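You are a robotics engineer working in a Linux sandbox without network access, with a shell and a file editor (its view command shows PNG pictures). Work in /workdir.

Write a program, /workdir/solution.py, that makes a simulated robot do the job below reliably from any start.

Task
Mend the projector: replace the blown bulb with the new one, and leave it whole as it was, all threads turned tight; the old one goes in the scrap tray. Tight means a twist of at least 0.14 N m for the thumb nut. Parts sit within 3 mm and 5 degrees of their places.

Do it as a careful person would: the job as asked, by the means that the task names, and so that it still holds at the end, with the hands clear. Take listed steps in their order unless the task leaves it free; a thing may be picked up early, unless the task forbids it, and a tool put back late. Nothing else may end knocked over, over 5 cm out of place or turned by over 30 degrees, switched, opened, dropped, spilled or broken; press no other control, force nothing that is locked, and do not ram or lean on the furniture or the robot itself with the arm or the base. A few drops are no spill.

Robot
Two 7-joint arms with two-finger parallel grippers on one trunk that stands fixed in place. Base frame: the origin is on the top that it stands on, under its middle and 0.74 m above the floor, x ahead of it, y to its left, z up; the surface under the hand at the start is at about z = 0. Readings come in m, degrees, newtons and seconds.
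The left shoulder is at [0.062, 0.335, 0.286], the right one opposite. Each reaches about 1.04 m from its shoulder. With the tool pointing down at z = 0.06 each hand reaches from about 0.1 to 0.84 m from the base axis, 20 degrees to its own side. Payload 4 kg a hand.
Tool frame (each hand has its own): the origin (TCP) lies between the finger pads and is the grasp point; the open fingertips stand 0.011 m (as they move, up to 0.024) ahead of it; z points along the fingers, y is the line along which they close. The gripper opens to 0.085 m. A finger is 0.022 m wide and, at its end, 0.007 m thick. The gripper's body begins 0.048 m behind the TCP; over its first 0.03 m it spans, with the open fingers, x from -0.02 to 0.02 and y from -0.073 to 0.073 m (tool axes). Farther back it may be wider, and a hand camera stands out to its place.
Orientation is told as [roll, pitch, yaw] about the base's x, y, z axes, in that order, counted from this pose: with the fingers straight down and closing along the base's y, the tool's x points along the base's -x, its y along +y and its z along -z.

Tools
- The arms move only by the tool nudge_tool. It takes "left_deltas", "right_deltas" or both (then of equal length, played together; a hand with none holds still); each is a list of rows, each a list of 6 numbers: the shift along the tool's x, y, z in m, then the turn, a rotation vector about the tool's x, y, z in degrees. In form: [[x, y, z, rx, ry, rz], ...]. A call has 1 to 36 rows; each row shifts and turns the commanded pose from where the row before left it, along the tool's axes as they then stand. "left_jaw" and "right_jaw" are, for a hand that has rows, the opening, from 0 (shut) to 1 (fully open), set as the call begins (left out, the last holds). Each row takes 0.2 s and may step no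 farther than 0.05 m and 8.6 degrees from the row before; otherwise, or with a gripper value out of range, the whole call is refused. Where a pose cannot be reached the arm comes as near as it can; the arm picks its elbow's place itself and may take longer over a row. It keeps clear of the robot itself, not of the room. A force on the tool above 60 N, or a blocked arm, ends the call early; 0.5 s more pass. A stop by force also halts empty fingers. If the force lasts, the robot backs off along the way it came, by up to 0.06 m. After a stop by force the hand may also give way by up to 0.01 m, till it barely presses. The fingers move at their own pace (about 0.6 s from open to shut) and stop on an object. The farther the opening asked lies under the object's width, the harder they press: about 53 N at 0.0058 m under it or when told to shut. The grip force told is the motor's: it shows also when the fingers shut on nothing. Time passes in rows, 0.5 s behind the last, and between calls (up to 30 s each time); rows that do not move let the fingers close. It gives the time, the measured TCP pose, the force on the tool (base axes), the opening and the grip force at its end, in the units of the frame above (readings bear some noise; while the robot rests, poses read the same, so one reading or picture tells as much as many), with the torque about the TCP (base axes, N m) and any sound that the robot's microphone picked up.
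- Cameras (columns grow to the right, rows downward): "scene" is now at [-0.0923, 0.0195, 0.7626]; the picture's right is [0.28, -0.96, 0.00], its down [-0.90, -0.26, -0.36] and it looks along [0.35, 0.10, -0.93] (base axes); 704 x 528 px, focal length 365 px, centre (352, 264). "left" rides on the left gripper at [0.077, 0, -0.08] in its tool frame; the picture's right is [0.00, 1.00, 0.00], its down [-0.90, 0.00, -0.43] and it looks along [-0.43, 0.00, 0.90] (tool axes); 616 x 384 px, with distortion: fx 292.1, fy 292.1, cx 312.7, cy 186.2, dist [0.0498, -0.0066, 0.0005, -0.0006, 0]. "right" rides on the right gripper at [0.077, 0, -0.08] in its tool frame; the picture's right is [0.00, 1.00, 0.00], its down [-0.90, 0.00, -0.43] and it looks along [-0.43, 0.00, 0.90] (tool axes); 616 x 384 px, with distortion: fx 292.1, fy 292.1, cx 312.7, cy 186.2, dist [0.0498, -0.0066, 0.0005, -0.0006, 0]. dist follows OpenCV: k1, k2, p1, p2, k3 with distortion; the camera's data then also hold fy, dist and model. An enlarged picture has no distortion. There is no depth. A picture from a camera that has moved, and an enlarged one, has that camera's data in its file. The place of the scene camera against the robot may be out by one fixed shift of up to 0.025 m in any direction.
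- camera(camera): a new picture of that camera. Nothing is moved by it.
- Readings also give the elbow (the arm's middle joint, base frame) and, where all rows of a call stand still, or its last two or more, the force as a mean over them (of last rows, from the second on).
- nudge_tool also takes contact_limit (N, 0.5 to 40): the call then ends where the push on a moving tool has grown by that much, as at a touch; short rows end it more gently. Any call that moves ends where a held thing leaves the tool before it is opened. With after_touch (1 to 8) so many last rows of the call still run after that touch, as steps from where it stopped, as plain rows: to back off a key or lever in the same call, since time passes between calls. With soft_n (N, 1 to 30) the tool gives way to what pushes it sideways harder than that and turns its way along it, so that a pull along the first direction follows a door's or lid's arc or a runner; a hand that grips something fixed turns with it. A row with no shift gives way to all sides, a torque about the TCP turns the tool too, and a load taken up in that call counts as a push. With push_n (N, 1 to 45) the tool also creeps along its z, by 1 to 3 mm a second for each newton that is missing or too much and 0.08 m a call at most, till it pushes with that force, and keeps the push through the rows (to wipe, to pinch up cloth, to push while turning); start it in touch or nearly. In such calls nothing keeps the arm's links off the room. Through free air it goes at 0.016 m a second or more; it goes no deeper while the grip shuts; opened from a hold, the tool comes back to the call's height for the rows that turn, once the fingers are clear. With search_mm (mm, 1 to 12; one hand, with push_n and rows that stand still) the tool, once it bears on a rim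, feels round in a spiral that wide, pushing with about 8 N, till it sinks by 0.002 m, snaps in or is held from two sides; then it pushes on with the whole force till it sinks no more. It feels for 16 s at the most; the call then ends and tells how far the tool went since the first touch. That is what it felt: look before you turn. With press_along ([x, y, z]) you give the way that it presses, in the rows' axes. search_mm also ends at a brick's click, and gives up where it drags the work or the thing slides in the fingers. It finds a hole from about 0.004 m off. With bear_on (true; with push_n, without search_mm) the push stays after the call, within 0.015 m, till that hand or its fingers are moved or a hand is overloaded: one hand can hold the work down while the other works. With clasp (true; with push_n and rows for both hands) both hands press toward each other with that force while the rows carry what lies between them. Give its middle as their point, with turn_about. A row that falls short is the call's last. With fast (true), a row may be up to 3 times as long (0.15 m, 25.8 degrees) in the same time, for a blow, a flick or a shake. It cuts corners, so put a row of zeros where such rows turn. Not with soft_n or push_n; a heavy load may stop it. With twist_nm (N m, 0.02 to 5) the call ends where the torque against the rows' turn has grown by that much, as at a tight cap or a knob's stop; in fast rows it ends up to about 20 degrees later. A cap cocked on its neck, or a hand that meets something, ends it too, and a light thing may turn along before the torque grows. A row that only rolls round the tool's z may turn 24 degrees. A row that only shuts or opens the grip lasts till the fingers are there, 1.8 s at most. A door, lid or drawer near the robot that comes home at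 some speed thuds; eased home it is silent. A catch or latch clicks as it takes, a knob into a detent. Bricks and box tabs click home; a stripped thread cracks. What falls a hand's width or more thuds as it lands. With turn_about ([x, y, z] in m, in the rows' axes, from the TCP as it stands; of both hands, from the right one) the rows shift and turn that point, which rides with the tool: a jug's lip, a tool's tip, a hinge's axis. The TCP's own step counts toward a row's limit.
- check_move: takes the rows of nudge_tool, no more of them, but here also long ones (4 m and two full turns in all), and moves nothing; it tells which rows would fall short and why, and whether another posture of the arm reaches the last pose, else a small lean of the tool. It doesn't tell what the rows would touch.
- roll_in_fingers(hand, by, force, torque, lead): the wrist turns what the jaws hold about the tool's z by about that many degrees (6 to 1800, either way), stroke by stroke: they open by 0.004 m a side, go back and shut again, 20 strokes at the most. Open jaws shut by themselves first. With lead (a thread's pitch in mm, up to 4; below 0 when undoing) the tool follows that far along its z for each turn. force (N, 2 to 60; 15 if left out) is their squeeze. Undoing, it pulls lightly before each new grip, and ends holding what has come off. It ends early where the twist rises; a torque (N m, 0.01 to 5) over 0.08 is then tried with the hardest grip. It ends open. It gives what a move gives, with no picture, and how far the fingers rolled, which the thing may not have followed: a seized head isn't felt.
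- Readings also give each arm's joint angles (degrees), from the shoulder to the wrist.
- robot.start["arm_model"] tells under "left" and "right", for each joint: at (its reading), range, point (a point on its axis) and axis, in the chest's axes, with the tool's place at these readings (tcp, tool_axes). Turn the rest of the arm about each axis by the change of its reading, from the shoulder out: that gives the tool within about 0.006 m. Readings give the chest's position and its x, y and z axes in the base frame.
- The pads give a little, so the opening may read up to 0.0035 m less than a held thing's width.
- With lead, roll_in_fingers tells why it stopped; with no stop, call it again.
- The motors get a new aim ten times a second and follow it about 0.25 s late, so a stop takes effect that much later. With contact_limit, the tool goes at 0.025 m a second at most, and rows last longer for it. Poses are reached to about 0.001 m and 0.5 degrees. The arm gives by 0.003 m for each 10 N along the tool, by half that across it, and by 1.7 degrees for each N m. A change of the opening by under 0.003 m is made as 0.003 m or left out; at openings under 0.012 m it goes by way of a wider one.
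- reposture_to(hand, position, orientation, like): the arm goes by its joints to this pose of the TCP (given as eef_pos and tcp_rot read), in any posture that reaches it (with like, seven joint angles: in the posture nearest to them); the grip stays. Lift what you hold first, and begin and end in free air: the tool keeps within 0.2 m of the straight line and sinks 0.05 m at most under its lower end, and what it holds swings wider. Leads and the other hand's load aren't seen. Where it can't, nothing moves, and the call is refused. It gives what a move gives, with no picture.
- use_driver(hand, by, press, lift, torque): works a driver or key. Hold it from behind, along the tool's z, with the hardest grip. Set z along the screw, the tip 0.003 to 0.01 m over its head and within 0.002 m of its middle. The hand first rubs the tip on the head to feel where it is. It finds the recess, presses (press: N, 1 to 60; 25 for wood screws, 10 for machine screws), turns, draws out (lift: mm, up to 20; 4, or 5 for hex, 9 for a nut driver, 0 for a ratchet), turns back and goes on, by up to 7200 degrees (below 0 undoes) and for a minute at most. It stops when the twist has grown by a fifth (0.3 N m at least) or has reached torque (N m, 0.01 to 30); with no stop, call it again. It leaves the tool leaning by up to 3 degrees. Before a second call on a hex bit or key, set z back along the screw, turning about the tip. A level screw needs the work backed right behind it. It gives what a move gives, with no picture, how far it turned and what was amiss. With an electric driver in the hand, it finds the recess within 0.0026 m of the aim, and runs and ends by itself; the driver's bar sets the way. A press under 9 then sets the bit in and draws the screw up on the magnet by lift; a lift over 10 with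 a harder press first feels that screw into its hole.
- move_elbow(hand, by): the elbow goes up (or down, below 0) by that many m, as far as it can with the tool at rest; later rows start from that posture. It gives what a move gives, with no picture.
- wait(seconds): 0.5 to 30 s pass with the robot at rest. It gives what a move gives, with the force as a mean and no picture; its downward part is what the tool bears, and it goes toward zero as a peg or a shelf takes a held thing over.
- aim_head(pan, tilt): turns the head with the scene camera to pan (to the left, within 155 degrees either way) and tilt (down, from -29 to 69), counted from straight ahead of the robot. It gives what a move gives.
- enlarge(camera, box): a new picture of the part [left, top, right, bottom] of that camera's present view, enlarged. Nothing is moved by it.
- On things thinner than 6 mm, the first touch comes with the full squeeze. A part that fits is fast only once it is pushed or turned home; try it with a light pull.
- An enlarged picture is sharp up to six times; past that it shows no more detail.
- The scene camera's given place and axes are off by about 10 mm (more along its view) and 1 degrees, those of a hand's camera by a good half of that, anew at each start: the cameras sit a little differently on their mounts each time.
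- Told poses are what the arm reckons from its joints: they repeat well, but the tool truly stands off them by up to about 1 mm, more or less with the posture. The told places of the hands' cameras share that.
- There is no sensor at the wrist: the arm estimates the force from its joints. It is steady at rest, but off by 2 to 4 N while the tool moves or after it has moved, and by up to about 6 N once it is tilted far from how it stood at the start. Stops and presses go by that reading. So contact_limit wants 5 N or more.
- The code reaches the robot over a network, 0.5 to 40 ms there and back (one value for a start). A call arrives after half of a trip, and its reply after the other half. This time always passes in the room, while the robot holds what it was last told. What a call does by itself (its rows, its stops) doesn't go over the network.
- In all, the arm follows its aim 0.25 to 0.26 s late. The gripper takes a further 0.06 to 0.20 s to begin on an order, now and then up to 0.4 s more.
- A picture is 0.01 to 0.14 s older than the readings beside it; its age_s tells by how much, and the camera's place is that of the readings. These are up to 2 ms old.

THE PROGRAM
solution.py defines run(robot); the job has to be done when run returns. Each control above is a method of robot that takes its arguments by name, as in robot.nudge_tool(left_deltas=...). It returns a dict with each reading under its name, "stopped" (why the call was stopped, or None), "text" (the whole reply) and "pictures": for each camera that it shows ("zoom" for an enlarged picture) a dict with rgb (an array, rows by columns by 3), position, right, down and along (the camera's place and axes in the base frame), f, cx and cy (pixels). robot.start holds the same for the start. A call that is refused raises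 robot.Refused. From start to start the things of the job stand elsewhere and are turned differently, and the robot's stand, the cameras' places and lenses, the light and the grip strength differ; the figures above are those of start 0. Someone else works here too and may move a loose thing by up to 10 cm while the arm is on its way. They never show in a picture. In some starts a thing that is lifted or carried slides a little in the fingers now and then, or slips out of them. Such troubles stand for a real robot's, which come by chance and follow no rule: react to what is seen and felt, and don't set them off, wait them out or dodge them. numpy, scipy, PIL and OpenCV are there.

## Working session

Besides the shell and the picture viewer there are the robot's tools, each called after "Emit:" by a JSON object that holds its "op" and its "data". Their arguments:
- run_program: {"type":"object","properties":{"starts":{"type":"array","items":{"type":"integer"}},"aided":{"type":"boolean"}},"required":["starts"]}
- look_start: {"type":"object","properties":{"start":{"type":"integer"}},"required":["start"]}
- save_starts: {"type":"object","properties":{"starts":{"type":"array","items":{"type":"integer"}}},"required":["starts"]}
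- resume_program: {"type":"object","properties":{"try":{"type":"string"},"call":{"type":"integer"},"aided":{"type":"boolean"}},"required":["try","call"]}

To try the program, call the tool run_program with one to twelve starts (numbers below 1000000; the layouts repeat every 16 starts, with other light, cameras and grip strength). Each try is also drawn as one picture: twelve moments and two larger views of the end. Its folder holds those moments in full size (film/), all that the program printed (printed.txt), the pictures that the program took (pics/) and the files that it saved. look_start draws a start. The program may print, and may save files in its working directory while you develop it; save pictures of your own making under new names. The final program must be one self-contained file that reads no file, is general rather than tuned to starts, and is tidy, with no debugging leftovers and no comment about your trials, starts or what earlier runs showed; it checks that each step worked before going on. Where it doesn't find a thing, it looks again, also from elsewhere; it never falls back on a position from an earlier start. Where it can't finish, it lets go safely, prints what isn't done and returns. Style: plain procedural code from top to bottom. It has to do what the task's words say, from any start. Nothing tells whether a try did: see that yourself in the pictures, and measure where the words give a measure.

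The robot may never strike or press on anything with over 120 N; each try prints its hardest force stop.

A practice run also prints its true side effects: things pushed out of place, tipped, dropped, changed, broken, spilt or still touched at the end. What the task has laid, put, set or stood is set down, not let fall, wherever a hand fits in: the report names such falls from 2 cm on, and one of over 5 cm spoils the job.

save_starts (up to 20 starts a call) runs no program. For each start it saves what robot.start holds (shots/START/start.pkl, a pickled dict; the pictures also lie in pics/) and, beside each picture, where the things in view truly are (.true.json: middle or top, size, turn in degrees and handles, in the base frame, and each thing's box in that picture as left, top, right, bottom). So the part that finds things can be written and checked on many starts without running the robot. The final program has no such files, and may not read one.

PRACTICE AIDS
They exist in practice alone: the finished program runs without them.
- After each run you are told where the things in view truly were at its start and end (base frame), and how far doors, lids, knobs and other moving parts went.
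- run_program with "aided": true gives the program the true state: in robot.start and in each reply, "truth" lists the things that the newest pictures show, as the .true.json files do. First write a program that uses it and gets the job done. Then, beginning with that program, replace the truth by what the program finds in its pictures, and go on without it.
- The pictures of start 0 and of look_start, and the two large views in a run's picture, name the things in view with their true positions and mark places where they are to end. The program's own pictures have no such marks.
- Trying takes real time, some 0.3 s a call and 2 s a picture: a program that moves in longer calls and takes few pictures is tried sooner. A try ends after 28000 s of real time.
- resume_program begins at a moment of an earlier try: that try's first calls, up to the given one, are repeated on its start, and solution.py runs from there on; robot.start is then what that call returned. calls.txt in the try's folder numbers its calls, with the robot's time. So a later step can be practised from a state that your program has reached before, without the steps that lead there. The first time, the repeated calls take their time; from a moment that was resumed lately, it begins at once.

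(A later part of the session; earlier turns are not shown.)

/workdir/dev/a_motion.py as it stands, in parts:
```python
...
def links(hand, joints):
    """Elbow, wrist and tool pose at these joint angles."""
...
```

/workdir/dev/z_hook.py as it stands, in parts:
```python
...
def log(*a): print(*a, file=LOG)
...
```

```bash
cd /workdir && cat dev/d_plan.py
```

```text
# ----------------------------------------------------------------------------- the room
# Whatever is neither bare wood nor a known thing counts as an obstacle: a wall if it is very wide,
# otherwise something as tall as a stand-up leaflet.

CELL, MAP_CORNER, MAP_SIZE = 0.01, np.array([-0.9, -1.1]), (200, 220)
CELLS = np.dstack([np.indices(MAP_SIZE).transpose(1, 2, 0) * CELL + MAP_CORNER, np.zeros(MAP_SIZE)])
FLOOR, WALL_HEIGHT, CLUTTER_HEIGHT = -0.74, 2.0, 0.28

room = {"obstacles": []}


def cover(blocks, pitch):
    """Balls that cover some blocks."""
    points = np.concatenate([box(*[np.linspace(low, high, int(np.ceil((high - low) / pitch)) + 1)
                                   for low, high in block]) for block in blocks])
    return np.c_[points, np.full(len(points), 0.6 * pitch)]


def footprints(names):
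    return np.concatenate([placed(where[name], cover(SHAPES[name]["blocks"], 0.025))[:, :2] for name in names])


def in_sight(view, grid):
    """Which points of a grid a picture shows, with neither the robot nor a known thing in front."""
    balls = np.concatenate([MAST_BALLS, cover(MAST_BLOCKS, 0.03), robot_balls("left"), robot_balls("right")]
                           + [placed(pose, cover(SHAPES[name]["blocks"], 0.025)) for name, pose in where.items()])
    eye, points = camera_pose(view)[:3, 3], grid.reshape(-1, 3)
    rays = (points - eye) / np.linalg.norm(points - eye, axis=1, keepdims=True)
    shown = inside(view, project(view, points))
    for ball in balls:
        beyond = ((ball[:3] - eye) ** 2).sum() - ball[3] ** 2
        if beyond > 0:
            shown &= rays @ (ball[:3] - eye) < np.sqrt(beyond)
    return shown.reshape(grid.shape[:2])


def on_grid(view, image, grid):
    return sample(image.astype(np.float32), project(view, grid.reshape(-1, 3)).reshape(*grid.shape[:2], 2))


def wooden(view, grid):
    return on_grid(view, view["masks"]["wood"], grid) > 0.5


def grain_mismatch(view, earlier, height):
    """How ill the grain in two pictures of one camera agrees, if all that they show is at this height."""
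    eye = camera_pose(view)[:3, 3]
    grid = eye + (cv2.resize(CELLS, None, fx=3, fy=3) - eye) * (1 - height / eye[2])
    first, second = (on_grid(one, one["light"] - cv2.GaussianBlur(one["light"], (0, 0), 4), grid)
                     for one in (view, earlier))
    mismatch = np.minimum(np.abs(first - second), 0.05)
    return cv2.blur(cv2.resize(mismatch, MAP_SIZE[::-1], interpolation=cv2.INTER_AREA), (7, 3)) + 1e-6


def distance_map(cells):
    return cv2.distanceTransform((~cells).astype(np.uint8), cv2.DIST_L2, 5) * CELL


def wide_parts(cells, radius):
    return distance_map(distance_map(~cells) > radius) <= radius


def map_room(views, earlier):
    """Map the room from a picture of each camera. Earlier pictures of the hands' cameras, from a
    little way off, tell the table from the floor, which is wooden too."""
    seen = {camera: in_sight(view, CELLS) for camera, view in views.items()}
    wood = {camera: seen[camera] & wooden(view, CELLS) for camera, view in views.items()}
    bare = np.any(list(wood.values()), axis=0)
    clutter = np.where(seen["scene"], ~wood["scene"], (seen["left"] | seen["right"]) & ~bare)
    room["obstacles"] = [(WALL_HEIGHT, distance_map(wide_parts(~bare, 0.3))),
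                         (CLUTTER_HEIGHT, distance_map(wide_parts(clutter, 0.035)))]
    table, floor = np.zeros(MAP_SIZE, bool), np.zeros(MAP_SIZE, bool)
    for hand in SIDE:
        ratio = grain_mismatch(views[hand], earlier[hand], 0) / grain_mismatch(views[hand], earlier[hand], FLOOR)
        table |= wide_parts(wood[hand] & (ratio < 0.9), 0.02)
        floor |= wide_parts(wood[hand] & (ratio > 1), 0.03)
    under = cdist(CELLS.reshape(-1, 3)[:, :2], footprints(where)).min(axis=1).reshape(MAP_SIZE) < 0.045
    room["free"] = np.minimum(distance_map(wide_parts(~(table | under), 0.02)), distance_map(floor) - 0.035)


def on_map(layer, points):
    i, j = np.clip(((points[:, :2] - MAP_CORNER) / CELL).round(), 0, np.array(MAP_SIZE) - 1).astype(int).T
    return layer[i, j]


# ----------------------------------------------------------------------------- keeping clear

HOVER, SLACK = 0.06, 0.013


class NoWay(RuntimeError):
    pass


def rest_pose(hand):
    """High up and out of the other arm's way, with the camera looking down on the table."""
    return tool_pose([0.42, 0.33 * SIDE[hand], 0.6], 0, -20)


def gripper_balls(width):
    return np.r_[HAND_BALLS + [0, 0, 0, 0.002], finger_balls(width)]


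def surroundings(hand, without=None):
    """The boxes and balls that a hand has to keep clear of while the other one is at rest."""
    frames, halves = [], []
    standing = [(pose, SHAPES[name]["blocks"]) for name, pose in where.items() if name != without]
    for pose, blocks in standing + [(np.eye(4), MAST_BLOCKS)]:
        frames += [np.linalg.inv(pose @ shift(*block.mean(axis=1)))[:3] for block in blocks]
        halves += [np.ptp(block, axis=1) / 2 for block in blocks]
    idle = other(hand)
    balls = np.r_[MAST_BALLS, column_balls(idle), arm_balls(idle, posture(idle, rest_pose(idle))),
                  placed(rest_pose(idle), gripper_balls(FULL_OPENING))]
    return {"hand": hand, "frames": np.concatenate(frames), "halves": np.concatenate(halves),
            "balls": balls, "column": column_balls(hand)}


def gaps(around, joints, gear):
    """The room left about each ball of an arm and of the gear that rides with its tool."""
    hand = around["hand"]
    tool, arm = placed(links(hand, joints)[2], gear), arm_balls(hand, joints)
    balls = np.r_[tool, arm[2:]]
    middles = balls[:, :3]
    local = middles @ around["frames"][:, :3].T + around["frames"][:, 3]
    beyond = np.maximum(np.abs(local) - around["halves"], 0).reshape(len(balls), -1, 3)
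    left = [middles[:, 2], np.sqrt((beyond ** 2).sum(axis=2).min(axis=1)),
            (cdist(middles, around["balls"][:, :3]) - around["balls"][:, 3]).min(axis=1)]
    left += [np.hypot(on_map(layer, middles), np.maximum(middles[:, 2] - height, 0))
             for height, layer in room["obstacles"]]
    own = np.r_[around["column"], arm[:6]]
    to_itself = (cdist(tool[:, :3], own[:, :3]) - own[:, 3]).min(axis=1)
    left.append(np.r_[to_itself, np.ones(len(arm) - 2)])
    return np.min(left, axis=0) - balls[:, 3]


def effort(around, pose, gear, lift=HOVER):
    """How cramped it is to come straight down to a pose; infinite if that can't be done."""
    hand, total, before = around["hand"], 0.0, None
    for height in (0, lift / 2, lift):
        joints = posture(hand, raised(pose, height), np.zeros(7) if before is None else before)
        if joints is None or (before is not None and np.abs(joints - before).max() > 30):
            return np.inf
        left = gaps(around, joints, gear)
        if left.min() < 0:
            return np.inf
        total += 0.03 * np.exp(-left / 0.012).sum() + np.exp((np.abs(joints) - JOINT_LIMITS) / 8).sum() / 3
        total += 0.3 * np.exp(-left[:len(HAND_BALLS)] / 0.008).sum()
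        total += 0.15 * (joints[4] / 90) ** 4 + np.exp((30 - joints[3]) / 12) / 3
        total += sum(np.abs(joints - failed).max() < 10 for failed in rig["failed postures"][hand])
        before = joints
    return total


def waypoints(around, ends, gear):
    """Postures that a way may pass through: the one at rest, some above its ends, and some that
    lead from its ends to ever more room."""
    hand, dice = around["hand"], np.random.default_rng(0)

    def room_at(joints):
        usable = (np.abs(joints) < JOINT_LIMITS).all() and joints[3] > 20 and joints[1] > -15
        return gaps(around, joints, gear).min() if usable else -1.0

    postures = [posture(hand, rest_pose(hand))]
    for end, far in (ends, ends[::-1]):
        postures += [posture(hand, raised(links(hand, end)[2], height), end) for height in (0.04, 0.1, 0.2)]
        for joints in (end, end):
            for size in (0.5, 0.5, 1, 1, 1, 1.5, 2):
                joints = max(joints + size * dice.normal(size=(16, 7)) * [4, 4, 0, 5, 8, 8, 12], key=room_at)
                postures += [joints, np.r_[joints[:4], far[4:]], np.r_[far[0], joints[1:]]]
    return [joints for joints in postures if joints is not None and room_at(joints) > 0]


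def strides(first, second):
    return np.abs((second - first) / [2, 2, 2, 2, 4, 4, 8]).max()


def crowding(around, first, second, gear, least):
    """How near to things the arm passes between two postures; infinite if nearer than least."""
    total = 0.0
    for joints in np.linspace(second, first, int(strides(first, second)) + 1, endpoint=False):
        left = gaps(around, joints, gear).min()
        if left < least:
            return np.inf
        total += 40 * np.exp(-left / 0.01)
    return total


def route(hand, goal, gear, without):
    """A short way with room to spare to a pose, as the postures to pass through."""
    around, now, end = surroundings(hand, without), reading(hand, "joint angles"), posture(hand, goal)
    if end is None:
        raise RuntimeError("the %s hand can't reach its goal" % hand)
    least = min(0.004, gaps(around, now, gear).min(), gaps(around, end, gear).min()) - 0.002
    stops = [now, end] + waypoints(around, (now, end), gear)
    queue, reached = [(0.0, 0.0, True, [0])], set()
    while queue:
        estimate, cost, checked, way = heapq.heappop(queue)
        last = way[-1]
        if last in reached:
            continue
        if not checked:
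            extra = crowding(around, stops[way[-2]], stops[last], gear, least)
            if extra < np.inf:
                heapq.heappush(queue, (estimate + extra, cost + extra, True, way))
        elif last == 1:
            return [stops[index] for index in way]
        else:
            reached.add(last)
            for index, joints in enumerate(stops):
                so_far = cost + 8 + strides(stops[last], joints)
                heapq.heappush(queue, (so_far + 1.5 * strides(joints, end) + 8 * (index != 1), so_far, False,
                                       way + [index]))
    raise NoWay("the %s hand has no clear way to its goal" % hand)


# ----------------------------------------------------------------------------- grips and places


def facing(pose, tool):
    """The pose of a round thing, turned about its own axis so that its y lies along the tool's."""
    return pose @ turn("z", bearing((np.linalg.inv(pose) @ tool)[:3, 1]) - 90)


def top_grip(name, pose, heading, lean=0.0):
    """The tool's pose for taking an upright thing from above."""
    shape = SHAPES[name]
    return tool_pose(apply(pose, [0, 0, shape["pinch"]]), heading, lean) @ shift(z=0.012 - fingertip(shape["width"]))


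def grips(name, pose):
    """The ways to take a thing, each as a cost, the width between the fingers and the tool's pose."""
    shape = SHAPES[name]
    radius, _, half = shape["half"]
    if upright(pose):
        headings = range(0, 360, 15) if shape["round"] else bearing(pose[:3, 0]) + np.array([0, 180])
        for heading, lean in itertools.product(headings, (0, 15, -15, 30, -30) if half > 0.01 else (0,)):
            yield abs(lean) / 30, shape["width"], top_grip(name, pose, heading, lean)
        return
    sideways = [(0, *choice) for choice in itertools.product(range(-60, 61, 15), (0, 10, -10))]
    endways = [(90, lean, 0) for lean in range(-40, 41, 5)]
    for way, (across, lean, roll) in itertools.product((1, -1), sideways + endways):
        width = 2 * half if across else shape["width"]
        along = 0 if across else max(shape["waist"] - 0.011 * way * np.sin(np.radians(lean)), 0.0115 - half)
        tool = (shift(*apply(pose, [0, 0, along])) @ turn("z", bearing(way * pose[:3, 2]) + across)
                @ turn("x", roll) @ turn("y", lean) @ FINGERS_DOWN)
        corner = 0.011 * abs(tool[2, 0]) + ((width + SLACK) / 2 + 0.007) * abs(tool[2, 1])
        past = (radius - 0.003 - corner) / -tool[2, 2]
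        if past > -0.0005:
            yield abs(lean) / 100 + abs(roll) / 10 + across / 60, width, tool @ shift(z=past - fingertip(width))


def hold_in(tool, name, width):
    """A thing's pose in the frame of the tool that takes it."""
    round_grip = SHAPES[name]["round"] and width == SHAPES[name]["width"]
    return np.linalg.inv(tool) @ (facing(where[name], tool) if round_grip else where[name])


def lift_for(name):
    return 0.105 if name == "hood" else HOVER


def best_goal(around, name, width, hold, goals, bound=np.inf):
    """The cheapest of the goals (cost, pose of the thing) for a thing held in this way."""
    gear, to_tool, best = gripper_balls(width + SLACK), np.linalg.inv(hold), (bound, None)
    for extra, goal in goals:
        if extra >= best[0]:
            break
        tool = goal @ to_tool
        if tool[2, 2] < -0.2:
            best = min(best, (extra + effort(around, tool, gear, lift_for(name)), goal), key=lambda x: x[0])
    return best


def plan(name, goals):
    """The hand, width and tool pose with which a thing is best taken to one of the goals."""
    around, options = {hand: surroundings(hand, name) for hand in SIDE}, {}
    for hand, (cost, width, tool) in itertools.product(SIDE, grips(name, where[name])):
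        cost += effort(around[hand], tool, gripper_balls(width + SLACK), lift_for(name))
        cost += 0.2 * (hand != rig["hand"])
        kind = (hand, *hold_in(tool, name, width).round(3).ravel())
        if cost < options.get(kind, (np.inf,))[0]:
            options[kind] = (cost, hand, width, tool)
    bound, best = np.inf, None
    for cost, hand, width, tool in sorted(options.values(), key=lambda option: option[0]):
        rest, goal = best_goal(around[hand], name, width, hold_in(tool, name, width), goals, bound - cost)
        if goal is not None:
            bound, best = cost + rest, (hand, width, tool)
    if best is None:
        raise RuntimeError("no hand has room to move the " + name)
    return best


def laid_on(name, spots, tilt):
    """Goals for a thing on spots (cost, x, y, height), at an angle from upright."""
    goals = []
    for yaw in range(0, 360, 20):
        attitude = turn("z", yaw) @ turn("y", tilt)
        low = apply(attitude, hull_points(name))[:, 2].min()
        goals += [(cost, shift(x, y, level - low) @ attitude) for cost, x, y, level in spots]
    return goals


def table_spots(name):
    """Spots with room for a thing; those in front, near the projector and far from all else cost least."""
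    radius = np.linalg.norm(SHAPES[name]["half"][:2] if name == "hood" else SHAPES[name]["half"])
    points = CELLS[::3, ::3][room["free"][::3, ::3] > radius]
    apart = cdist(points[:, :2], np.vstack([footprints(set(where) - mounted - {name})] + rig["bad spots"]))
    apart = apart.min(axis=1) - radius
    costs = (3 * np.exp(-apart / 0.03) + 1.5 * np.exp((radius - on_map(room["free"], points)) / 0.02)
             + 2.5 * np.linalg.norm(points[:, :2] - where["projector"][:2, 3], axis=1)
             + 8 * np.maximum(0.1 - points[:, 0], 0))
    return sorted((cost, *point) for cost, point in zip(costs[apart > 0.015], points[apart > 0.015]))[:150]


def serving_hands(name):
    """The hands that reach a part's place on the projector."""
    place = home(name)
    return [hand for hand in SIDE if posture(hand, top_grip(name, place, outward(hand, place[:3, 3]))) is not None]


def to_table(name):
    """Goals from which a part can be taken to the projector: upright, or lying where it can be stood up."""
    gear, spots, usable = gripper_balls(SHAPES[name]["width"] + SLACK), table_spots(name), []
    around, hands = {hand: surroundings(hand, name) for hand in SIDE}, serving_hands(name)
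    for cost, x, y, level in spots:
        standing = shift(x, y, SHAPES[name]["half"][2])
        again = min((effort(around[hand], top_grip(name, standing, heading), gear)
                     for hand in hands for heading in range(0, 360, 60)), default=np.inf)
        if again < np.inf:
            usable.append((cost + again / 2, x, y, level))
    goals = laid_on(name, usable, 0)
    if SHAPES[name]["round"]:
        for cost, lying in laid_on(name, spots[::4], 90):
            leaning = [tool_pose(lying[:3, 3] + [0, 0, 0.015], bearing(lying[:3, 2]) + back, lean)
                       for back, lean in ((0, 30), (180, -45))]
            again = min(effort(around[hand], tool, gear) for hand in SIDE for tool in leaning)
            if again < np.inf:
                goals.append((5 + cost + again, lying))
    return sorted(goals, key=lambda goal: goal[0])


def to_tray(name):
    """Goals in the middle of the tray, the flattest first."""
    return [goal for cost, tilt in ((0, 90), (0.2, 75), (0.5, 60), (1.2, 45), (8, 0)) for side in (1, -1)
            for goal in laid_on(name, [(cost, *where["tray"][:2, 3], TRAY_FLOOR)], side * tilt)]


def to_projector(name):
    return [(0, home(name) @ turn("z", yaw)) for yaw in range(0, 360, 15 if SHAPES[name]["round"] else 360)]
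```

```bash
cd /workdir && cat dev/e_job.py; cat dev/z_hook.py
```

```text
# ----------------------------------------------------------------------------- going places


def travel(hand, pose, without=None):
    """Take a hand, with what it holds, through free air to a pose; the other one goes to rest first."""
    if rig["hand"] != hand:
        retire()
        rig["hand"] = hand
        set_projector(rig["projector by"].get(hand, where["projector"]))
    gear, load = gripper_balls(float(reading(hand, "gripper_width"))), rig["load"]
    if load:
        without = load["name"]
        gear = np.r_[gear, placed(load["hold"], cover(SHAPES[without]["blocks"], 0.025))]
    try:
        stops = route(hand, pose, gear, without)
        for first, second in zip(stops, stops[1:]):
            for joints in np.linspace(first, second, int(strides(first, second) / 30) + 2)[1:]:
                reposture(hand, links(hand, joints)[2], joints)
    except (NoWay, rig["robot"].Refused):
        rig["failed postures"][hand].append(posture(hand, pose))
        raise


def retire():
    if rig["hand"]:
        travel(rig["hand"], rest_pose(rig["hand"]))
        rig["hand"] = None


def true_up(hand, pose, width=None):
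    """A short move to a pose, reckoned from where the hand is and not from where it was sent."""
    rig["aim"][hand] = measured(hand)
    move(hand, pose, width)


def feel_down(hand, height, force, stride):
    """Go straight down to a height. Returns how far above it a touch stopped the hand, or None."""
    goal = raised(aim(hand), height - aim(hand)[2, 3])
    if not move(hand, goal, stride=stride, contact_limit=force):
        return None
    return aim(hand)[2, 3] - height


def heard(sound):
    return sound in rig["now"]["text"]


# ----------------------------------------------------------------------------- looking about


def set_projector(pose):
    where["projector"] = pose
    where.update({name: home(name) for name in mounted})


def survey():
    """Find the things and map the room from the poses of rest."""
    retire()
    earlier = {}
    for hand in SIDE:
        behind = shift(-0.05) @ rest_pose(hand)
        reposture(hand, behind, posture(hand, behind))
        earlier[hand] = look(hand)
        move(hand, rest_pose(hand))
    command("aim_head", pan=0, tilt=69)
    views = {camera: look(camera) for camera in ("left", "right", "scene")}
    where.clear()
    for name in ("projector", "tray", "holder", "new bulb"):
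        nearest_first = sorted(views.values(), key=lambda view: view["camera"] == "scene")
        pose = next((pose for pose in (seek(view, name) for view in nearest_first) if pose is not None), None)
        if pose is not None:
            where[name] = pose
        if "projector" not in where:
            raise RuntimeError("the projector isn't in sight")
    set_projector(where["projector"])
    seen = seek(views["scene"], "projector")
    if seen is not None:
        rig["camera error"]["scene"][:3] += (where["projector"] - seen)[:3, 3] @ views["scene"]["mount"][:3, :3]
    map_room(views, earlier)


def calibrate(hand):
    """Look at the projector from all round, to learn how a hand's camera sits and where that hand finds it."""
    around, gear, views = surroundings(hand), gripper_balls(FULL_OPENING), []
    for swing, along, height in ((120, 1, 0.235), (40, -1, 0.3), (-40, 1, 0.3), (-120, -1, 0.235)):
        point = apply(where["projector"], [0.045 * along, 0, height])
        poses = [tool_pose(point, outward(hand, point) + swing + more) for more in (0, 25, -25)]
        pose = min(poses, key=lambda pose: effort(around, pose, gear))
        if effort(around, pose, gear) < np.inf:
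            travel(hand, pose)
            views.append(look(hand))
    found = [matches(view, "projector") for view in views]
    found = [best[0][1] for best in found if best and best[0][0] > SURE]
    if len(found) < 3:
        raise RuntimeError("the %s hand has too few views of the projector" % hand)
    middle = np.median([row_between(found[0], pose) for pose in found], axis=0)
    rig["projector by"][hand] = fit_camera(views, "projector", found[0] @ step(middle))
    set_projector(rig["projector by"][hand])


def viewpoints(near):
    """Fresh pictures from ever more places, beginning near a point."""
    if rig["hand"]:
        yield look(rig["hand"])
    points = CELLS[5::20, 10::20][room["free"][5::20, 10::20] > 0] + [0, 0, 0.25]
    points = [np.r_[near[:2], 0.25]] + sorted(points, key=lambda point: np.linalg.norm(point[:2] - near[:2]))
    for count, point in enumerate(points):
        if count == 1:
            yield from (look(camera) for camera in ("scene", other(rig["hand"] or "left")))
        hands = [rig["load"]["hand"]] if rig["load"] else SIDE
        around = {hand: surroundings(hand) for hand in hands}
        cost, hand, heading = min(
            (effort(around[hand], tool_pose(point, heading), gripper_balls(FULL_OPENING), 0)
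             + (hand != rig["hand"]), hand, heading) for hand in hands for heading in range(0, 360, 45))
        if cost < 5:
            travel(hand, tool_pose(point, heading))
            yield look(hand)
    if not rig["load"]:
        retire()
    for pan in (60, 130, -130, -60, 0):
        command("aim_head", pan=pan, tilt=69)
        yield look("scene")


def find(name):
    """Search for a thing whose place isn't known."""
    if name in where:
        return
    for view in viewpoints(rig["last seen"].get(name, where["projector"])[:3, 3]):
        pose = seek(view, name)
        if pose is not None:
            where[name] = pose
            return
    rig["false leads"].pop(name, None)
    raise RuntimeError("the %s can't be found" % name)


def lose(name, pose):
    where.pop(name, None)
    rig["last seen"][name] = pose


def sight_projector(view):
    """Follow the projector if it has been moved."""
    before = where["projector"]
    pose = fit(view, "projector", before, before, (0.005, 0.005, 0, 0, 0, 2))
    if likeness(view, "projector", pose) < SURE / 2:
        pose = seek(view, "projector")
    if pose is None:
        pose = seek(look("scene"), "projector")
    if pose is not None and np.abs(row_between(before, pose) / [0.002, 0.002, 1, 1, 1, 2]).max() > 1:
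        change = pose @ np.linalg.inv(before)
        rig["projector by"] = {hand: change @ seen for hand, seen in rig["projector by"].items()}
        set_projector(pose)


def sight(view, name):
    """Take a thing's place afresh from a near picture. Returns how it has moved."""
    before = where[name]
    if name in mounted:
        sight_projector(view)
        return where[name] @ np.linalg.inv(before)
    pose = fit_resting(view, name, before)
    score, pose = max([(likeness(view, name, pose) + 0.05, pose)] + matches(view, name), key=lambda x: x[0])
    if score < SURE:
        lose(name, before)
        rig["false leads"].setdefault(name, []).append(before)
        raise RuntimeError("the %s isn't where it was" % name)
    if not SHAPES[name]["round"] and pose[:3, 0] @ before[:3, 0] < 0:
        pose = pose @ HALF_TURN
    elif SHAPES[name]["round"] and upright(pose) and upright(before):
        pose = shift(*(pose - before)[:3, 3]) @ before
    where[name] = pose
    return pose @ np.linalg.inv(before)


def review(view):
    """Refine the places of the tray and the holder, where a picture shows them from near."""
    for name in {"tray", "holder"} & set(where):
        if distance(camera_pose(view), where[name]) < 0.35:
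            pose = fit_resting(view, name, where[name])
            if likeness(view, name, pose) > SURE:
                where[name] = pose


# ----------------------------------------------------------------------------- taking and setting down

SQUEEZE = 0.006


def reach(name, choose):
    """Bring the open fingers round a thing, in the way (hand, width, tool pose) that choose gives."""
    for _ in range(5):
        find(name)
        hand, width, tool = choose()
        travel(hand, raised(tool, HOVER))
        set_jaws(hand, width + SLACK)
        view = look(hand)
        goal = sight(view, name) @ tool
        review(view)
        if (distance(goal, tool) < 0.015 and np.linalg.norm(row_between(goal, tool)[3:]) < 10
                and effort(surroundings(hand, name), goal, gripper_balls(width + SLACK)) < np.inf):
            break
    else:
        raise RuntimeError("the %s doesn't stay in its place" % name)
    true_up(hand, raised(goal, HOVER))
    short = feel_down(hand, goal[2, 3], 10, 0.01)
    if short is not None and short > 0.003:
        raise RuntimeError("the fingers met something %.0f mm above the %s" % (1000 * short, name))
    true_up(hand, goal)
    return hand, width


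def grasp(hand, name, width, squeeze=SQUEEZE):
    opening = set_jaws(hand, width - squeeze)
    if not -0.0045 < opening - width < 0.003:
        raise RuntimeError("the fingers closed to %.1f mm on the %s" % (1000 * opening, name))


def lift(hand, name, width):
    """Take up what the fingers grip; from here on it is the hand's load."""
    rig["load"] = {"name": name, "hand": hand, "width": width, "hold": hold_in(measured(hand), name, width)}
    mounted.discard(name)
    lose(name, where[name])
    if move(hand, raised(aim(hand), 0.015), stride=0.005, contact_limit=15):
        raise RuntimeError("the %s sticks" % name)
    move(hand, raised(aim(hand), lift_for(name) - 0.015), stride=0.015)
    check_load()


def check_load():
    load = rig["load"]
    if reading(load["hand"], "gripper_width") < load["width"] - 0.0045:
        raise RuntimeError("the %s has slipped out" % load["name"])


def pick_up(name, goals):
    hand, width = reach(name, lambda: plan(name, goals(name)))
    grasp(hand, name, width)
    lift(hand, name, width)


def bring(goals):
    """Carry the load to above the best of its goals. Returns the goal and a picture from there."""
    load = rig["load"]
    name, hand = load["name"], load["hand"]
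    _, goal = best_goal(surroundings(hand, name), name, load["width"], load["hold"], goals(name))
    if goal is None:
        raise RuntimeError("there is no room to put the %s down" % name)
    travel(hand, raised(goal @ np.linalg.inv(load["hold"]), lift_for(name)))
    check_load()
    return goal, look(hand)


def lower(goal, view):
    """Lower the load to its goal till it touches. Returns how far above the goal it came to rest."""
    load = rig["load"]
    name, hand = load["name"], load["hand"]
    load["hold"] = hold_seen(view, load)
    tool = goal @ np.linalg.inv(load["hold"])
    true_up(hand, raised(tool, lift_for(name)))
    if feel_down(hand, tool[2, 3] + 0.015, 8, 0.005 if name == "hood" else 0.01) is None:
        true_up(hand, raised(tool, 0.015))
        feel_down(hand, tool[2, 3] - 0.008, 6, 0.002)
    check_load()
    return measured(hand)[2, 3] - tool[2, 3]


def hold_seen(view, load):
    return load["hold"]


def let_go(pose):
    """Open the fingers and rise clear; the load is now at this pose."""
    load, rig["load"] = rig["load"], None
    where[load["name"]] = pose
    set_jaws(load["hand"], load["width"] + SLACK)
    move(load["hand"], raised(aim(load["hand"]), HOVER), stride=0.015)


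def at_rest(name, pose):
    """The pose in which a thing comes to rest when it is let go at this one."""
    x, y, z = pose[:3, 3]
    radius, _, half = SHAPES[name]["half"]
    level = ground(name, (x, y, z))
    if pose[2, 2] > 0.95:
        return shift(x, y, level + half) @ turn("z", bearing(pose[:3, 0]))
    return shift(x, y, level + radius) @ turn("z", bearing(pose[:3, 2])) @ turn("y", 90)


def set_on_table():
    name, hand = rig["load"]["name"], rig["load"]["hand"]
    goal, view = bring(to_table)
    if lower(goal, view) > 0.012:
        rig["bad spots"].append(goal[:2, 3])
        raise RuntimeError("something is in the way of the %s on the table" % name)
    let_go(at_rest(name, goal))
    sight(look(hand), name)


def stand_up(name):
    """See to it that a part stands upright on the table, where a hand can take it from above."""
    for _ in range(5):
        find(name)
        if upright(where[name]):
            return
        pick_up(name, to_table)
        set_on_table()
    raise RuntimeError("the %s won't stand" % name)


# ----------------------------------------------------------------------------- the nuts

THREAD = 0.006


def nut_grip(name, heading):
    return top_grip(name, raised(home(name), rig["rise"][name]), heading)


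def turning_room(name):
    """The hand with the widest room to turn a nut, and the two headings at the ends of that room."""
    gear, options = gripper_balls(NUT["width"] + 0.009), []
    for hand in SIDE:
        around = surroundings(hand, name)
        headings = outward(hand, home(name)[:3, 3]) + np.arange(-150, 151, 10)
        costs = np.array([effort(around, nut_grip(name, heading), gear) for heading in headings])
        for first, count in itertools.product(range(len(headings)), (21, 17, 13, 9, 5)):
            arc = costs[first:first + count]
            if len(arc) == count:
                options.append((arc.max() + 40 / count + 0.3 * (hand != rig["hand"]), hand,
                                headings[first], headings[first + count - 1]))
    cost, hand, low, high = min(options)
    if cost == np.inf:
        raise RuntimeError("no hand has room to turn the " + name)
    return hand, low, high


def reach_nut(name, sign):
    """Bring the open fingers round a nut, wound back for a stroke; returns the hand and the stroke."""
    hand, low, high = turning_room(name)
    reach(name, lambda: (hand, NUT["width"], nut_grip(name, (low + high) / 2)))
    spin(hand, -sign * (high - low) / 2, width=NUT["width"] + 0.009)
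    return hand, sign * (high - low)


def wind_back(hand, name, stroke):
    spin(hand, -stroke, width=NUT["width"] + 0.009)
    true_up(hand, nut_grip(name, bearing(aim(hand)[:3, 0])))


def comes_off(hand):
    """Pull lightly at what the fingers grip, to feel whether it follows."""
    start, before = aim(hand), measured(hand)[2, 3]
    move(hand, raised(start, 0.003))
    follows = measured(hand)[2, 3] - before > 0.002
    move(hand, start)
    return follows


def take_nut_off(name):
    if name not in mounted:
        return
    hand, stroke = reach_nut(name, -1)
    turned_by = rig["rise"][name] / PITCH * 360
    while turned_by < 4000:
        grasp(hand, name, NUT["width"], squeeze=NUT["width"])
        rise = min(rig["rise"][name] - stroke / 360 * PITCH, THREAD)
        spin(hand, stroke, advance=rig["rise"][name] - rise)
        rig["rise"][name], turned_by = rise, turned_by - stroke
        if turned_by > 2100 and comes_off(hand):
            where[name] = raised(home(name), THREAD)
            lift(hand, name, NUT["width"])
            set_on_table()
            return
        wind_back(hand, name, stroke)
    raise RuntimeError("the %s doesn't come off" % name)


def twist_felt(hand):
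    twists = []
    for _ in range(4):
        command("wait", seconds=0.5)
        twists.append(reading(hand, "moment")[2])
    return np.mean(twists)


def tighten(name):
    """Run a nut down with a soft grip, which slips once it is seated, then pull it tight with a hard one."""
    hand, stroke = reach_nut(name, 1)
    turned_by = (THREAD - rig["rise"][name]) / PITCH * 360
    while turned_by < 4500:
        grasp(hand, name, NUT["width"], squeeze=0.004)
        rise = max(rig["rise"][name] - stroke / 360 * PITCH, 0)
        move(hand, raised(aim(hand), -0.001))
        spin(hand, stroke, advance=rig["rise"][name] - rise)
        rig["rise"][name], turned_by = rise, turned_by + stroke
        wind_back(hand, name, stroke)
        if turned_by > 2300:
            grasp(hand, name, NUT["width"], squeeze=NUT["width"])
            for count in range(1, 9):
                spin(hand, 4)
                if twist_felt(hand) > 0.26:
                    set_jaws(hand, NUT["width"] + SLACK)
                    move(hand, raised(aim(hand), HOVER), stride=0.015)
                    return
            wind_back(hand, name, 4 * count)
    raise RuntimeError("the %s doesn't get tight" % name)


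# ----------------------------------------------------------------------------- the hood and the bulbs


def take_hood_off(name):
    if name in mounted:
        pick_up(name, to_table)
        set_on_table()


def in_tray(name):
    return name in where and within("tray", where[name][:3, 3], 0.058, 0.043) and where[name][2, 3] < 0.028


def scrap(name):
    """Pull the old bulb out of its socket, or take it from wherever it lies, and lay it in the tray."""
    find("tray")
    find(name)
    if in_tray(name):
        return
    hand, width = reach(name, lambda: plan(name, to_tray(name)))
    grasp(hand, name, width, squeeze=width)
    if name in mounted:
        start, hold = aim(hand), hold_in(measured(hand), name, width)
        for height in np.arange(0.004, 0.025, 0.004):
            move(hand, raised(start, height), stride=0.002)
            if heard("pop") or measured(hand)[2, 3] - start[2, 3] > 0.008:
                break
        where[name] = measured(hand) @ hold
    lift(hand, name, width)
    for _ in range(4):
        goal, view = bring(to_tray)
        moved = sight(view, "tray") @ goal
        if distance(moved, goal) < 0.012:
            break
    if lower(moved, view) > 0.012:
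        raise RuntimeError("the %s met something above the tray" % name)
    let_go(at_rest(name, moved))
    sight(look(hand), name)
    if not in_tray(name):
        raise RuntimeError("the %s isn't in the tray" % name)


def feel_for_hole(hand, force):
    down = aim(hand)[:3, :3].T @ [0, 0, -1]
    play(hand, [aim(hand)], push_n=force, search_mm=4, press_along=down.round(3).tolist())
    rig["aim"][hand] = measured(hand)


def press_home(hand, width):
    """Press the bulb down till it snaps in, then try it with a light pull."""
    set_jaws(hand, 0)
    start = aim(hand)
    for depth in np.arange(0.003, 0.03, 0.003):
        move(hand, raised(start, -depth))
        if heard("snap") or reading(hand, "wrist_force")[2] > 46:
            break
    move(hand, raised(aim(hand), -0.001))
    move(hand, raised(aim(hand), depth + 0.001))
    if comes_off(hand):
        raise RuntimeError("the bulb hasn't snapped in")


def put_on(name):
    """Put a part in its place on the projector."""
    if name in mounted:
        return
    stand_up(name)
    pick_up(name, to_projector)
    hand, width = rig["load"]["hand"], rig["load"]["width"]
    goal, view = bring(to_projector)
    before = where["projector"]
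    sight_projector(view)
    goal = where["projector"] @ np.linalg.inv(before) @ goal
    if distance(where["projector"], before) > 0.01:
        goal, view = bring(to_projector)
    if SHAPES[name] is NUT:
        goal, rig["rise"][name] = raised(goal, THREAD), THREAD
    above = lower(goal, view)
    if above > (0.0025 if SHAPES[name] is NUT else 0.005):
        feel_for_hole(hand, 8)
        above = (measured(hand) @ rig["load"]["hold"])[2, 3] - goal[2, 3]
        if above > (0.0025 if SHAPES[name] is NUT else 0.005):
            raise RuntimeError("the %s stands %.0f mm proud of its place" % (name, 1000 * above))
    if name == "new bulb":
        press_home(hand, width)
    let_go(home(name))
    mounted.add(name)


# ----------------------------------------------------------------------------- the job


def recover():
    """After a trouble: rise clear, and set down what the hand still holds."""
    hand, load = rig["hand"], rig["load"]
    if hand is None:
        return
    command("wait", seconds=1.0)
    rig["aim"][hand] = measured(hand)
    opening = float(reading(hand, "gripper_width"))
    if load and opening < load["width"] - 0.0045:
        lose(load["name"], measured(hand))
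        rig["load"] = load = None
    if not load and reading(hand, "grasp_force") > 5:
        set_jaws(hand, opening + SLACK)
    around, gear = surroundings(hand), gripper_balls(opening)
    for _ in range(6):
        higher = raised(aim(hand), 0.02)
        if gaps(around, reading(hand, "joint angles"), gear).min() > 0.06 or posture(hand, higher) is None:
            break
        move(hand, higher, stride=0.01)
    if load:
        set_on_table()


def attempt(action, *arguments):
    """Carry out a step, beginning it anew after each trouble. Returns whether it got done."""
    for count in range(8):
        try:
            if count:
                recover()
            action(*arguments)
            return True
        except (RuntimeError, rig["robot"].Refused) as trouble:
            print("Trouble:", trouble)
    return False


STEPS = [
    ("find the projector", survey),
    ("set the left camera", calibrate, "left"),
    ("set the right camera", calibrate, "right"),
    ("find the things", survey),
    ("stand the new bulb up", stand_up, "new bulb"),
    ("take the front nut off", take_nut_off, "front nut"),
    ("take the rear nut off", take_nut_off, "rear nut"),
    ("take the hood off", take_hood_off, "hood"),
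    ("lay the old bulb in the tray", scrap, "old bulb"),
    ("push the new bulb in", put_on, "new bulb"),
    ("put the hood on", put_on, "hood"),
    ("put the front nut on", put_on, "front nut"),
    ("turn the front nut tight", tighten, "front nut"),
    ("put the rear nut on", put_on, "rear nut"),
    ("turn the rear nut tight", tighten, "rear nut"),
    ("take the hands away", retire)]


def run(robot):
    rig.update({"robot": robot, "now": robot.start, "hand": None, "load": None, "cast": {}, "false leads": {},
                "last seen": {}, "projector by": {}, "bad spots": [], "rise": {"front nut": 0.0, "rear nut": 0.0},
                "failed postures": {hand: [] for hand in SIDE},
                "camera error": {camera: np.zeros(6) for camera in ("left", "right", "scene")}})
    rig["aim"] = {hand: measured(hand) for hand in SIDE}
    mounted.clear()
    mounted.update(("front nut", "rear nut", "hood", "old bulb"))
    for index, (_, action, *arguments) in enumerate(STEPS):
        if not attempt(action, *arguments):
            attempt(recover)
            attempt(retire)
            print("Not done:", "; ".join(what for what, *_ in STEPS[index:-1]))
            return
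    print("The projector is mended.")


# ---- development logging
import sys, time, traceback
LOG = open('log.txt', 'w', buffering=1)
def log(*a): print(*a, file=LOG)
np.set_printoptions(precision=4, suppress=True, linewidth=200)
PIC = [0]; TRUTH = {}
NAMES = {'hood': 'lamp hood', 'new bulb': 'new bulb', 'old bulb': 'blown', 'front nut': 'thumb nut', 'rear nut': 'thumb nut', 'tray': 'scrap tray', 'holder': 'bulb holder'}
def true_of(name, near):
    c = [t for t in TRUTH.get('now', []) if NAMES.get(name, '?') in t['name'] and 'centre' in t and not t['name'].startswith('goal')]
    return min(c, key=lambda t: np.linalg.norm(np.array(t['centre']) - near), default=None)
def compare(tag, name, pose):
    t = true_of(name, pose[:3, 3])
    if t: log('      TRUE', tag, name, 'true-mine mm', ((np.array(t['centre']) - pose[:3, 3]) * 1e3).round(1), 'yaw', t.get('yaw'), 'tilt', t.get('tilt'), 'mine yaw %.0f tilt %.0f' % (bearing(pose[:3, 0]) if upright(pose) else bearing(-pose[:3, 2]), np.degrees(np.arccos(np.clip(pose[2, 2], -1, 1)))))
def command(name, **a):
    st = [f.name for f in traceback.extract_stack()[:-1]]
    st = st[len(st) - st[::-1].index('attempt'):] if 'attempt' in st else st[-2:]
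    st = '>'.join(n for n in st if n not in ('play', 'move', '<genexpr>', 'reposture', 'wrapped'))
    try: r = getattr(rig['robot'], name)(**a)
    except rig['robot'].Refused as e:
        log('REFUSED', st, name, a if name != 'nudge_tool' else '', e); raise
    if 'clock' in r: rig['now'] = r
    if name in ('camera', 'enlarge'):
        PIC[0] += 1; TRUTH['now'] = r.get('truth') or []
        log('   pic %d %s %s %s' % (PIC[0], name, a['camera'], st))
        if rig['load']: compare('load', rig['load']['name'], measured(rig['load']['hand']) @ rig['load']['hold'])
        return r
    h = a.get('hand') or next((h for h in SIDE if h + '_deltas' in a), rig['hand'] or 'left')
    extra = [l for l in r['text'].split('\n') if not l.startswith(('left_', 'right_', 'clock', 'chest', 'head', 'left joints', 'right joints', 'stopped', 'truth'))]
    log('%6.1f %s %s %s %s F%s M%.2f w%.1f g%.0f q%s %s %s' % (r['clock'], st, h[0], (reading(h, 'eef_pos') * 1e3).round(1).tolist(), reading(h, 'tcp_rot').tolist(), reading(h, 'wrist_force').round().astype(int).tolist(), reading(h, 'moment')[2], 1e3 * reading(h, 'gripper_width'), reading(h, 'grasp_force'), reading(h, 'joint angles').round().astype(int).tolist(), ('STOP ' + r['stopped'][:110]) if r['stopped'] else '', ' ; '.join(extra)[:220]))
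    return r
def hook(fname, after):
    f = globals()[fname]
    def wrapped(*a, **k):
        r = f(*a, **k); after(r, *a, **k); return r
    globals()[fname] = wrapped
def _sight(r, view, name):
    log('      sight', name, 'moved', (row_between(np.linalg.inv(r) @ where[name], where[name]) * [1e3, 1e3, 1e3, 1, 1, 1]).round(1), 'like %.2f' % likeness(view, name, where[name])); compare('sight', name, where[name])
hook('sight', _sight)
def _seek(r, view, name):
    log('      seek', name, view['camera'], None if r is None else r[:3, 3].round(3))
    if r is not None: compare('seek', name, r)
hook('seek', _seek)
def _sp(r, view):
    p = where['projector']; q = fit(view, 'projector', p, p, (0.005, 0.005, 0, 0, 0, 2))
    log('      projector fit', (row_between(p, q)[[0, 1, 5]] * [1e3, 1e3, 1]).round(1), 'like %.2f' % likeness(view, 'projector', q))
hook('sight_projector', _sp)
hook('fit_camera', lambda r, v, *a: log('      CAL', v[0]['camera'], len(v), (rig['camera error'][v[0]['camera']] * [1e3, 1e3, 1e3, 1, 1, 1]).round(2), r[:2, 3].round(4), round(bearing(r[:3, 0]), 2)))
def _err(r, h, *a, **k): log('                err', (row_between(aim(h), measured(h)) * [1e3, 1e3, 1e3, 1, 1, 1]).round(1).tolist())
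hook('play', _err); hook('reposture', _err)
hook('lower', lambda r, *a: log('      LOWER', rig['load']['name'], round(r * 1e3, 1)))
hook('turning_room', lambda r, *a: log('      ARC', r))
_attempt = attempt
def attempt(action, *a):
    log('=== STEP', action.__name__, *a)
    def wrapped(*b):
        try: return action(*b)
        except (RuntimeError, rig['robot'].Refused) as e:
            log('!!! TROUBLE', e); raise
    try: return _attempt(wrapped, *a)
    except Exception:
        log(traceback.format_exc()); print(traceback.format_exc()[-250:]); raise SystemExit(0)
```

```bash
cd /workdir && ls runs | tail -8; ls runs/016_start5 ; grep -h -B2 -A2 REFUSED runs/016_start*/log.txt | cut -c1-330 | head -40; cat tw.py pm.py
```

```text
015_start2
015_start3
015_start5
015_start6
016_start2
016_start3
016_start5
016_start6
calls.txt
film
film.png
log.txt
pics
printed.txt
solution.py
 149.9 stand_up>pick_up>lift l [507.4, 292.2, 90.1] [-0.1, -29.8, -100.5] F[0, -1, 0] M-0.04 w24.9 g25 q[-13, 42, 0, 97, -32, 59, -44]  
                err [-0.9, -0.8, -0.6, 0.0, 0.2, -0.2]
REFUSED stand_up>set_on_table>bring>travel reposture_to {'hand': 'left', 'position': [0.5371, 0.2384, 0.1384], 'orientation': [16.82, 61.18, 105.82], 'like': [-20.3, 53.7, 0.0, 90.1, -55.5, 80.6, 137.7]} it found no way there; nothing moved
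!!! TROUBLE it found no way there; nothing moved
 153.8 recover l [507.9, 292.3, 89.8] [-0.1, -29.8, -100.5] F[0, -1, 1] M0.01 w24.9 g25 q[-13, 42, 0, 97, -32, 59, -44]  
REFUSED recover>set_on_table>bring>travel reposture_to {'hand': 'left', 'position': [0.5143, 0.2211, 0.1913], 'orientation': [9.07, 79.85, 88.66], 'like': [-20.5, 59.3, 0.0, 85.2, -58.6, 98.8, 148.1]} it found no way there; nothing moved
 157.8 recover l [507.9, 292.3, 89.8] [-0.1, -29.8, -100.5] F[0, -1, 1] M0.00 w24.9 g25 q[-13, 42, 0, 97, -32, 59, -44]  
 166.2 recover>set_on_table>bring>travel l [419.5, 330.5, 600.0] [0.1, 19.9, -179.8] F[1, -3, -1] M0.13 w24.9 g26 q[-2, 0, -2, 54, 0, 106, 0]  
--
 134.0 stand_up>pick_up>lift r [267.5, 505.3, 87.2] [0.6, 44.6, -98.2] F[-2, 1, -1] M0.14 w24.8 g26 q[74, 64, -1, 58, -17, 14, 22]  
                err [-0.3, -0.9, 0.4, -0.4, -0.4, -0.2]
REFUSED stand_up>set_on_table>bring>travel reposture_to {'hand': 'right', 'position': [0.4968, 0.365, 0.27], 'orientation': [-0.22, -58.69, 99.83], 'like': [42.1, 55.6, 0.0, 51.6, -63.4, 53.7, -90.9]} it found no way there; nothing moved
!!! TROUBLE it found no way there; nothing moved
 137.1 recover r [267.7, 505.3, 87.1] [0.6, 44.7, -98.2] F[-2, 1, 0] M0.18 w24.8 g26 q[74, 64, -1, 58, -17, 14, 23]  
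--
 143.6 recover r [267.2, 504.9, 207.4] [0.6, 44.7, -98.2] F[-1, 2, -1] M0.18 w24.8 g26 q[76, 55, 4, 53, -17, 28, 18]  
                err [-0.3, -0.1, -0.6, -0.0, -0.0, 0.0]
REFUSED recover>set_on_table>bring>travel reposture_to {'hand': 'right', 'position': [0.3076, 0.2976, 0.1045], 'orientation': [0.23, -45.3, 119.84], 'like': [50.7, 53.2, 0.0, 80.3, -63.0, 48.4, -65.7]} it found no way there; nothing moved
 146.6 recover r [267.8, 505.4, 207.1] [0.6, 44.7, -98.2] F[-1, 1, -2] M0.22 w24.8 g25 q[76, 55, 4, 53, -17, 28, 18]  
 147.7 recover r [268.3, 505.2, 227.4] [0.6, 44.7, -98.2] F[0, 2, -1] M0.35 w24.8 g25 q[76, 54, 5, 52, -16, 31, 17]  
--
 153.5 recover r [267.9, 504.9, 327.9] [0.6, 44.7, -98.2] F[-1, 0, 0] M0.19 w24.8 g26 q[76, 51, 7, 39, -14, 46, 13]  
                err [0.0, 0.5, -1.0, -0.0, -0.0, 0.0]
REFUSED recover>set_on_table>bring>travel reposture_to {'hand': 'right', 'position': [0.3114, 0.2409, 0.1045], 'orientation': [0.23, -45.3, 139.84], 'like': [45.6, 57.0, 0.0, 70.9, -50.2, 67.2, -58.8]} it found no way there; nothing moved
 156.6 recover r [267.7, 504.9, 327.5] [0.6, 44.7, -98.2] F[-1, 0, 0] M0.18 w24.8 g25 q[76, 51, 7, 39, -14, 46, 13]  
 157.7 recover r [267.4, 505.0, 347.1] [0.6, 44.7, -98.2] F[-1, 1, 0] M0.21 w24.8 g26 q[76, 52, 7, 35, -14, 50, 12]  
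import re,sys,numpy as np
for r in sys.argv[1:]:
    L=open(f'runs/{r}/log.txt').read()
    for part in L.split('=== STEP ')[1:]:
        if not part.startswith('tighten'): continue
        out=[];acc=[]
        for l in part.split('\n'):
            m=re.search(r'^ *[\d.]+ (\S+) . \[.*?, ([-\d.]+)\] \[.*?\] F\[.*?, (-?\d+)\] M([-\d.]+) w([\d.]+) g(\d+)',l)
            if not m: continue
            if 'twist_felt' in m[1]: acc.append(float(m[4])); continue
            if acc: out.append('%d'%(100*np.mean(acc))); acc=[]; hard=1
            if m[1].endswith('tighten>spin') and int(m[6])<42: out.append('[s%d g%s z%s F%s]'%(100*float(m[4]),m[6],m[2][1:],m[3]))
            if 'grasp>set_jaws' in m[1] and int(m[6])>42: out.append('|H%d:'%(100*float(m[4])))
        print(r,part[:18].strip(),' '.join(out)[:1500],'\n')
"""montage: pm.py run:pic,pic run:pic ..."""
import cv2,glob,sys,numpy as np
ims=[]
for a in sys.argv[1:]:
    r,ns=a.split(':'); F=sorted((p for p in glob.glob(f'runs/{r}/pics/*.png') if '/000_' not in p),key=lambda p:int(p.split('/')[-1].split('_')[0]))
    for n in ns.split(','):
        i=cv2.resize(cv2.imread(F[int(n)-1]),(616,384)); cv2.putText(i,f'{r} {n}',(5,18),0,.6,(0,255,0),1); ims.append(i)
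c=min(3,len(ims))
while len(ims)%c: ims.append(np.zeros_like(ims[0]))
cv2.imwrite('pics/a.png',np.vstack([np.hstack(ims[i:i+c]) for i in range(0,len(ims),c)]))
```

View /workdir/start0/pics/000_scene.png

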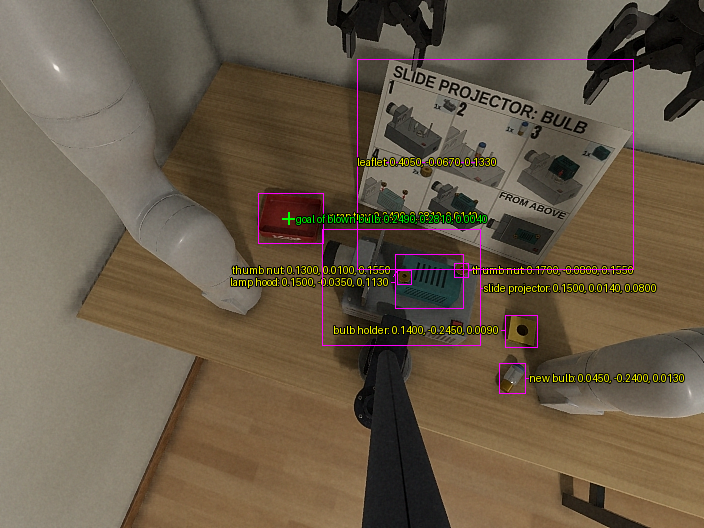

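```bash
cd /workdir && cat > dev/t18.py <<'E'
import sys,re,glob; sys.path.insert(0,'/workdir')
exec(open('/workdir/dev/a_motion.py').read())
for f in sorted(glob.glob('/workdir/runs/016*/log.txt')):
    q={}
    for l in open(f):
        m=re.search(r'^ *[\d.]+ (\S+) (.) \[.* q(\[.*?\])',l)
        new=None
        if l.startswith('REFUSED'):
            d=eval(l[l.index('{'):l.index('}')+1]); h=d['hand'][0]; new=np.array(d['like'],float); ref=True
        elif m:
            h=m[2]; new=np.array(eval(m[3]),float); ref=False
        if new is None: continue
        if h in q and (ref or m[1].endswith('travel')):
            hand={'l':'left','r':'right'}[h]
            P=np.array([links(hand,j)[2][:3,3] for j in np.linspace(q[h],new,30)])
            a,b=P[0],P[-1]; u=(b-a)/np.linalg.norm(b-a+1e-9)
            dev=np.linalg.norm((P-a)-np.outer(np.clip((P-a)@u,0,np.linalg.norm(b-a)),u),axis=1).max(); sink=min(a[2],b[2])-P[:,2].min()
            if ref or dev>0.09 or sink>0.02: print(f[-15:-8],'REF' if ref else 'ok ', 'dev %.3f sink %.3f'%(dev,sink), (new-q[h]).round(), 'z %.2f %.2f'%(a[2],b[2]))
        if not ref: q[h]=new
E
python dev/t18.py
```

```text
_start2 ok  dev 0.148 sink 0.000 [ 48.  41.  -2.  47. -50. -70. -74.] z 0.60 0.09
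_start2 ok  dev 0.192 sink 0.000 [ 10.  29.  -3.  -6. 107. -89.  56.] z 0.19 0.09
_start2 ok  dev 0.127 sink 0.000 [-25. -25.   1. -24. -33.  74.  13.] z 0.12 0.40
_start3 REF dev 0.014 sink 0.000 [ -7.  12.   0.  -7. -24.  22. 182.] z 0.09 0.14
_start3 REF dev 0.028 sink 0.000 [ -8.  17.   0. -12. -27.  40. 192.] z 0.09 0.19
_start5 ok  dev 0.125 sink 0.000 [ 48. -36.  -8. -59.  15.  47.  14.] z 0.09 0.60
_start5 REF dev 0.040 sink 0.000 [ -32.   -8.    1.   -6.  -46.   40. -113.] z 0.08 0.27
_start5 REF dev 0.030 sink 0.003 [-25.  -2.  -4.  27. -46.  20. -84.] z 0.21 0.10
_start5 REF dev 0.045 sink 0.000 [-30.   6.  -7.  32. -36.  21. -72.] z 0.33 0.10
_start5 ok  dev 0.083 sink 0.022 [-24.  20.   3.  10.  -1.  53. -33.] z 0.33 0.19
_start5 ok  dev 0.143 sink 0.000 [ 51.  39.  -9.  41.  -1. -60. -60.] z 0.60 0.09
_start6 ok  dev 0.124 sink 0.000 [ 57.  28.  -5.  15. -19. -43. 119.] z 0.60 0.35
_start6 ok  dev 0.126 sink 0.000 [ 20. -21.  -8. -30.   7. -43.  42.] z 0.21 0.62
```

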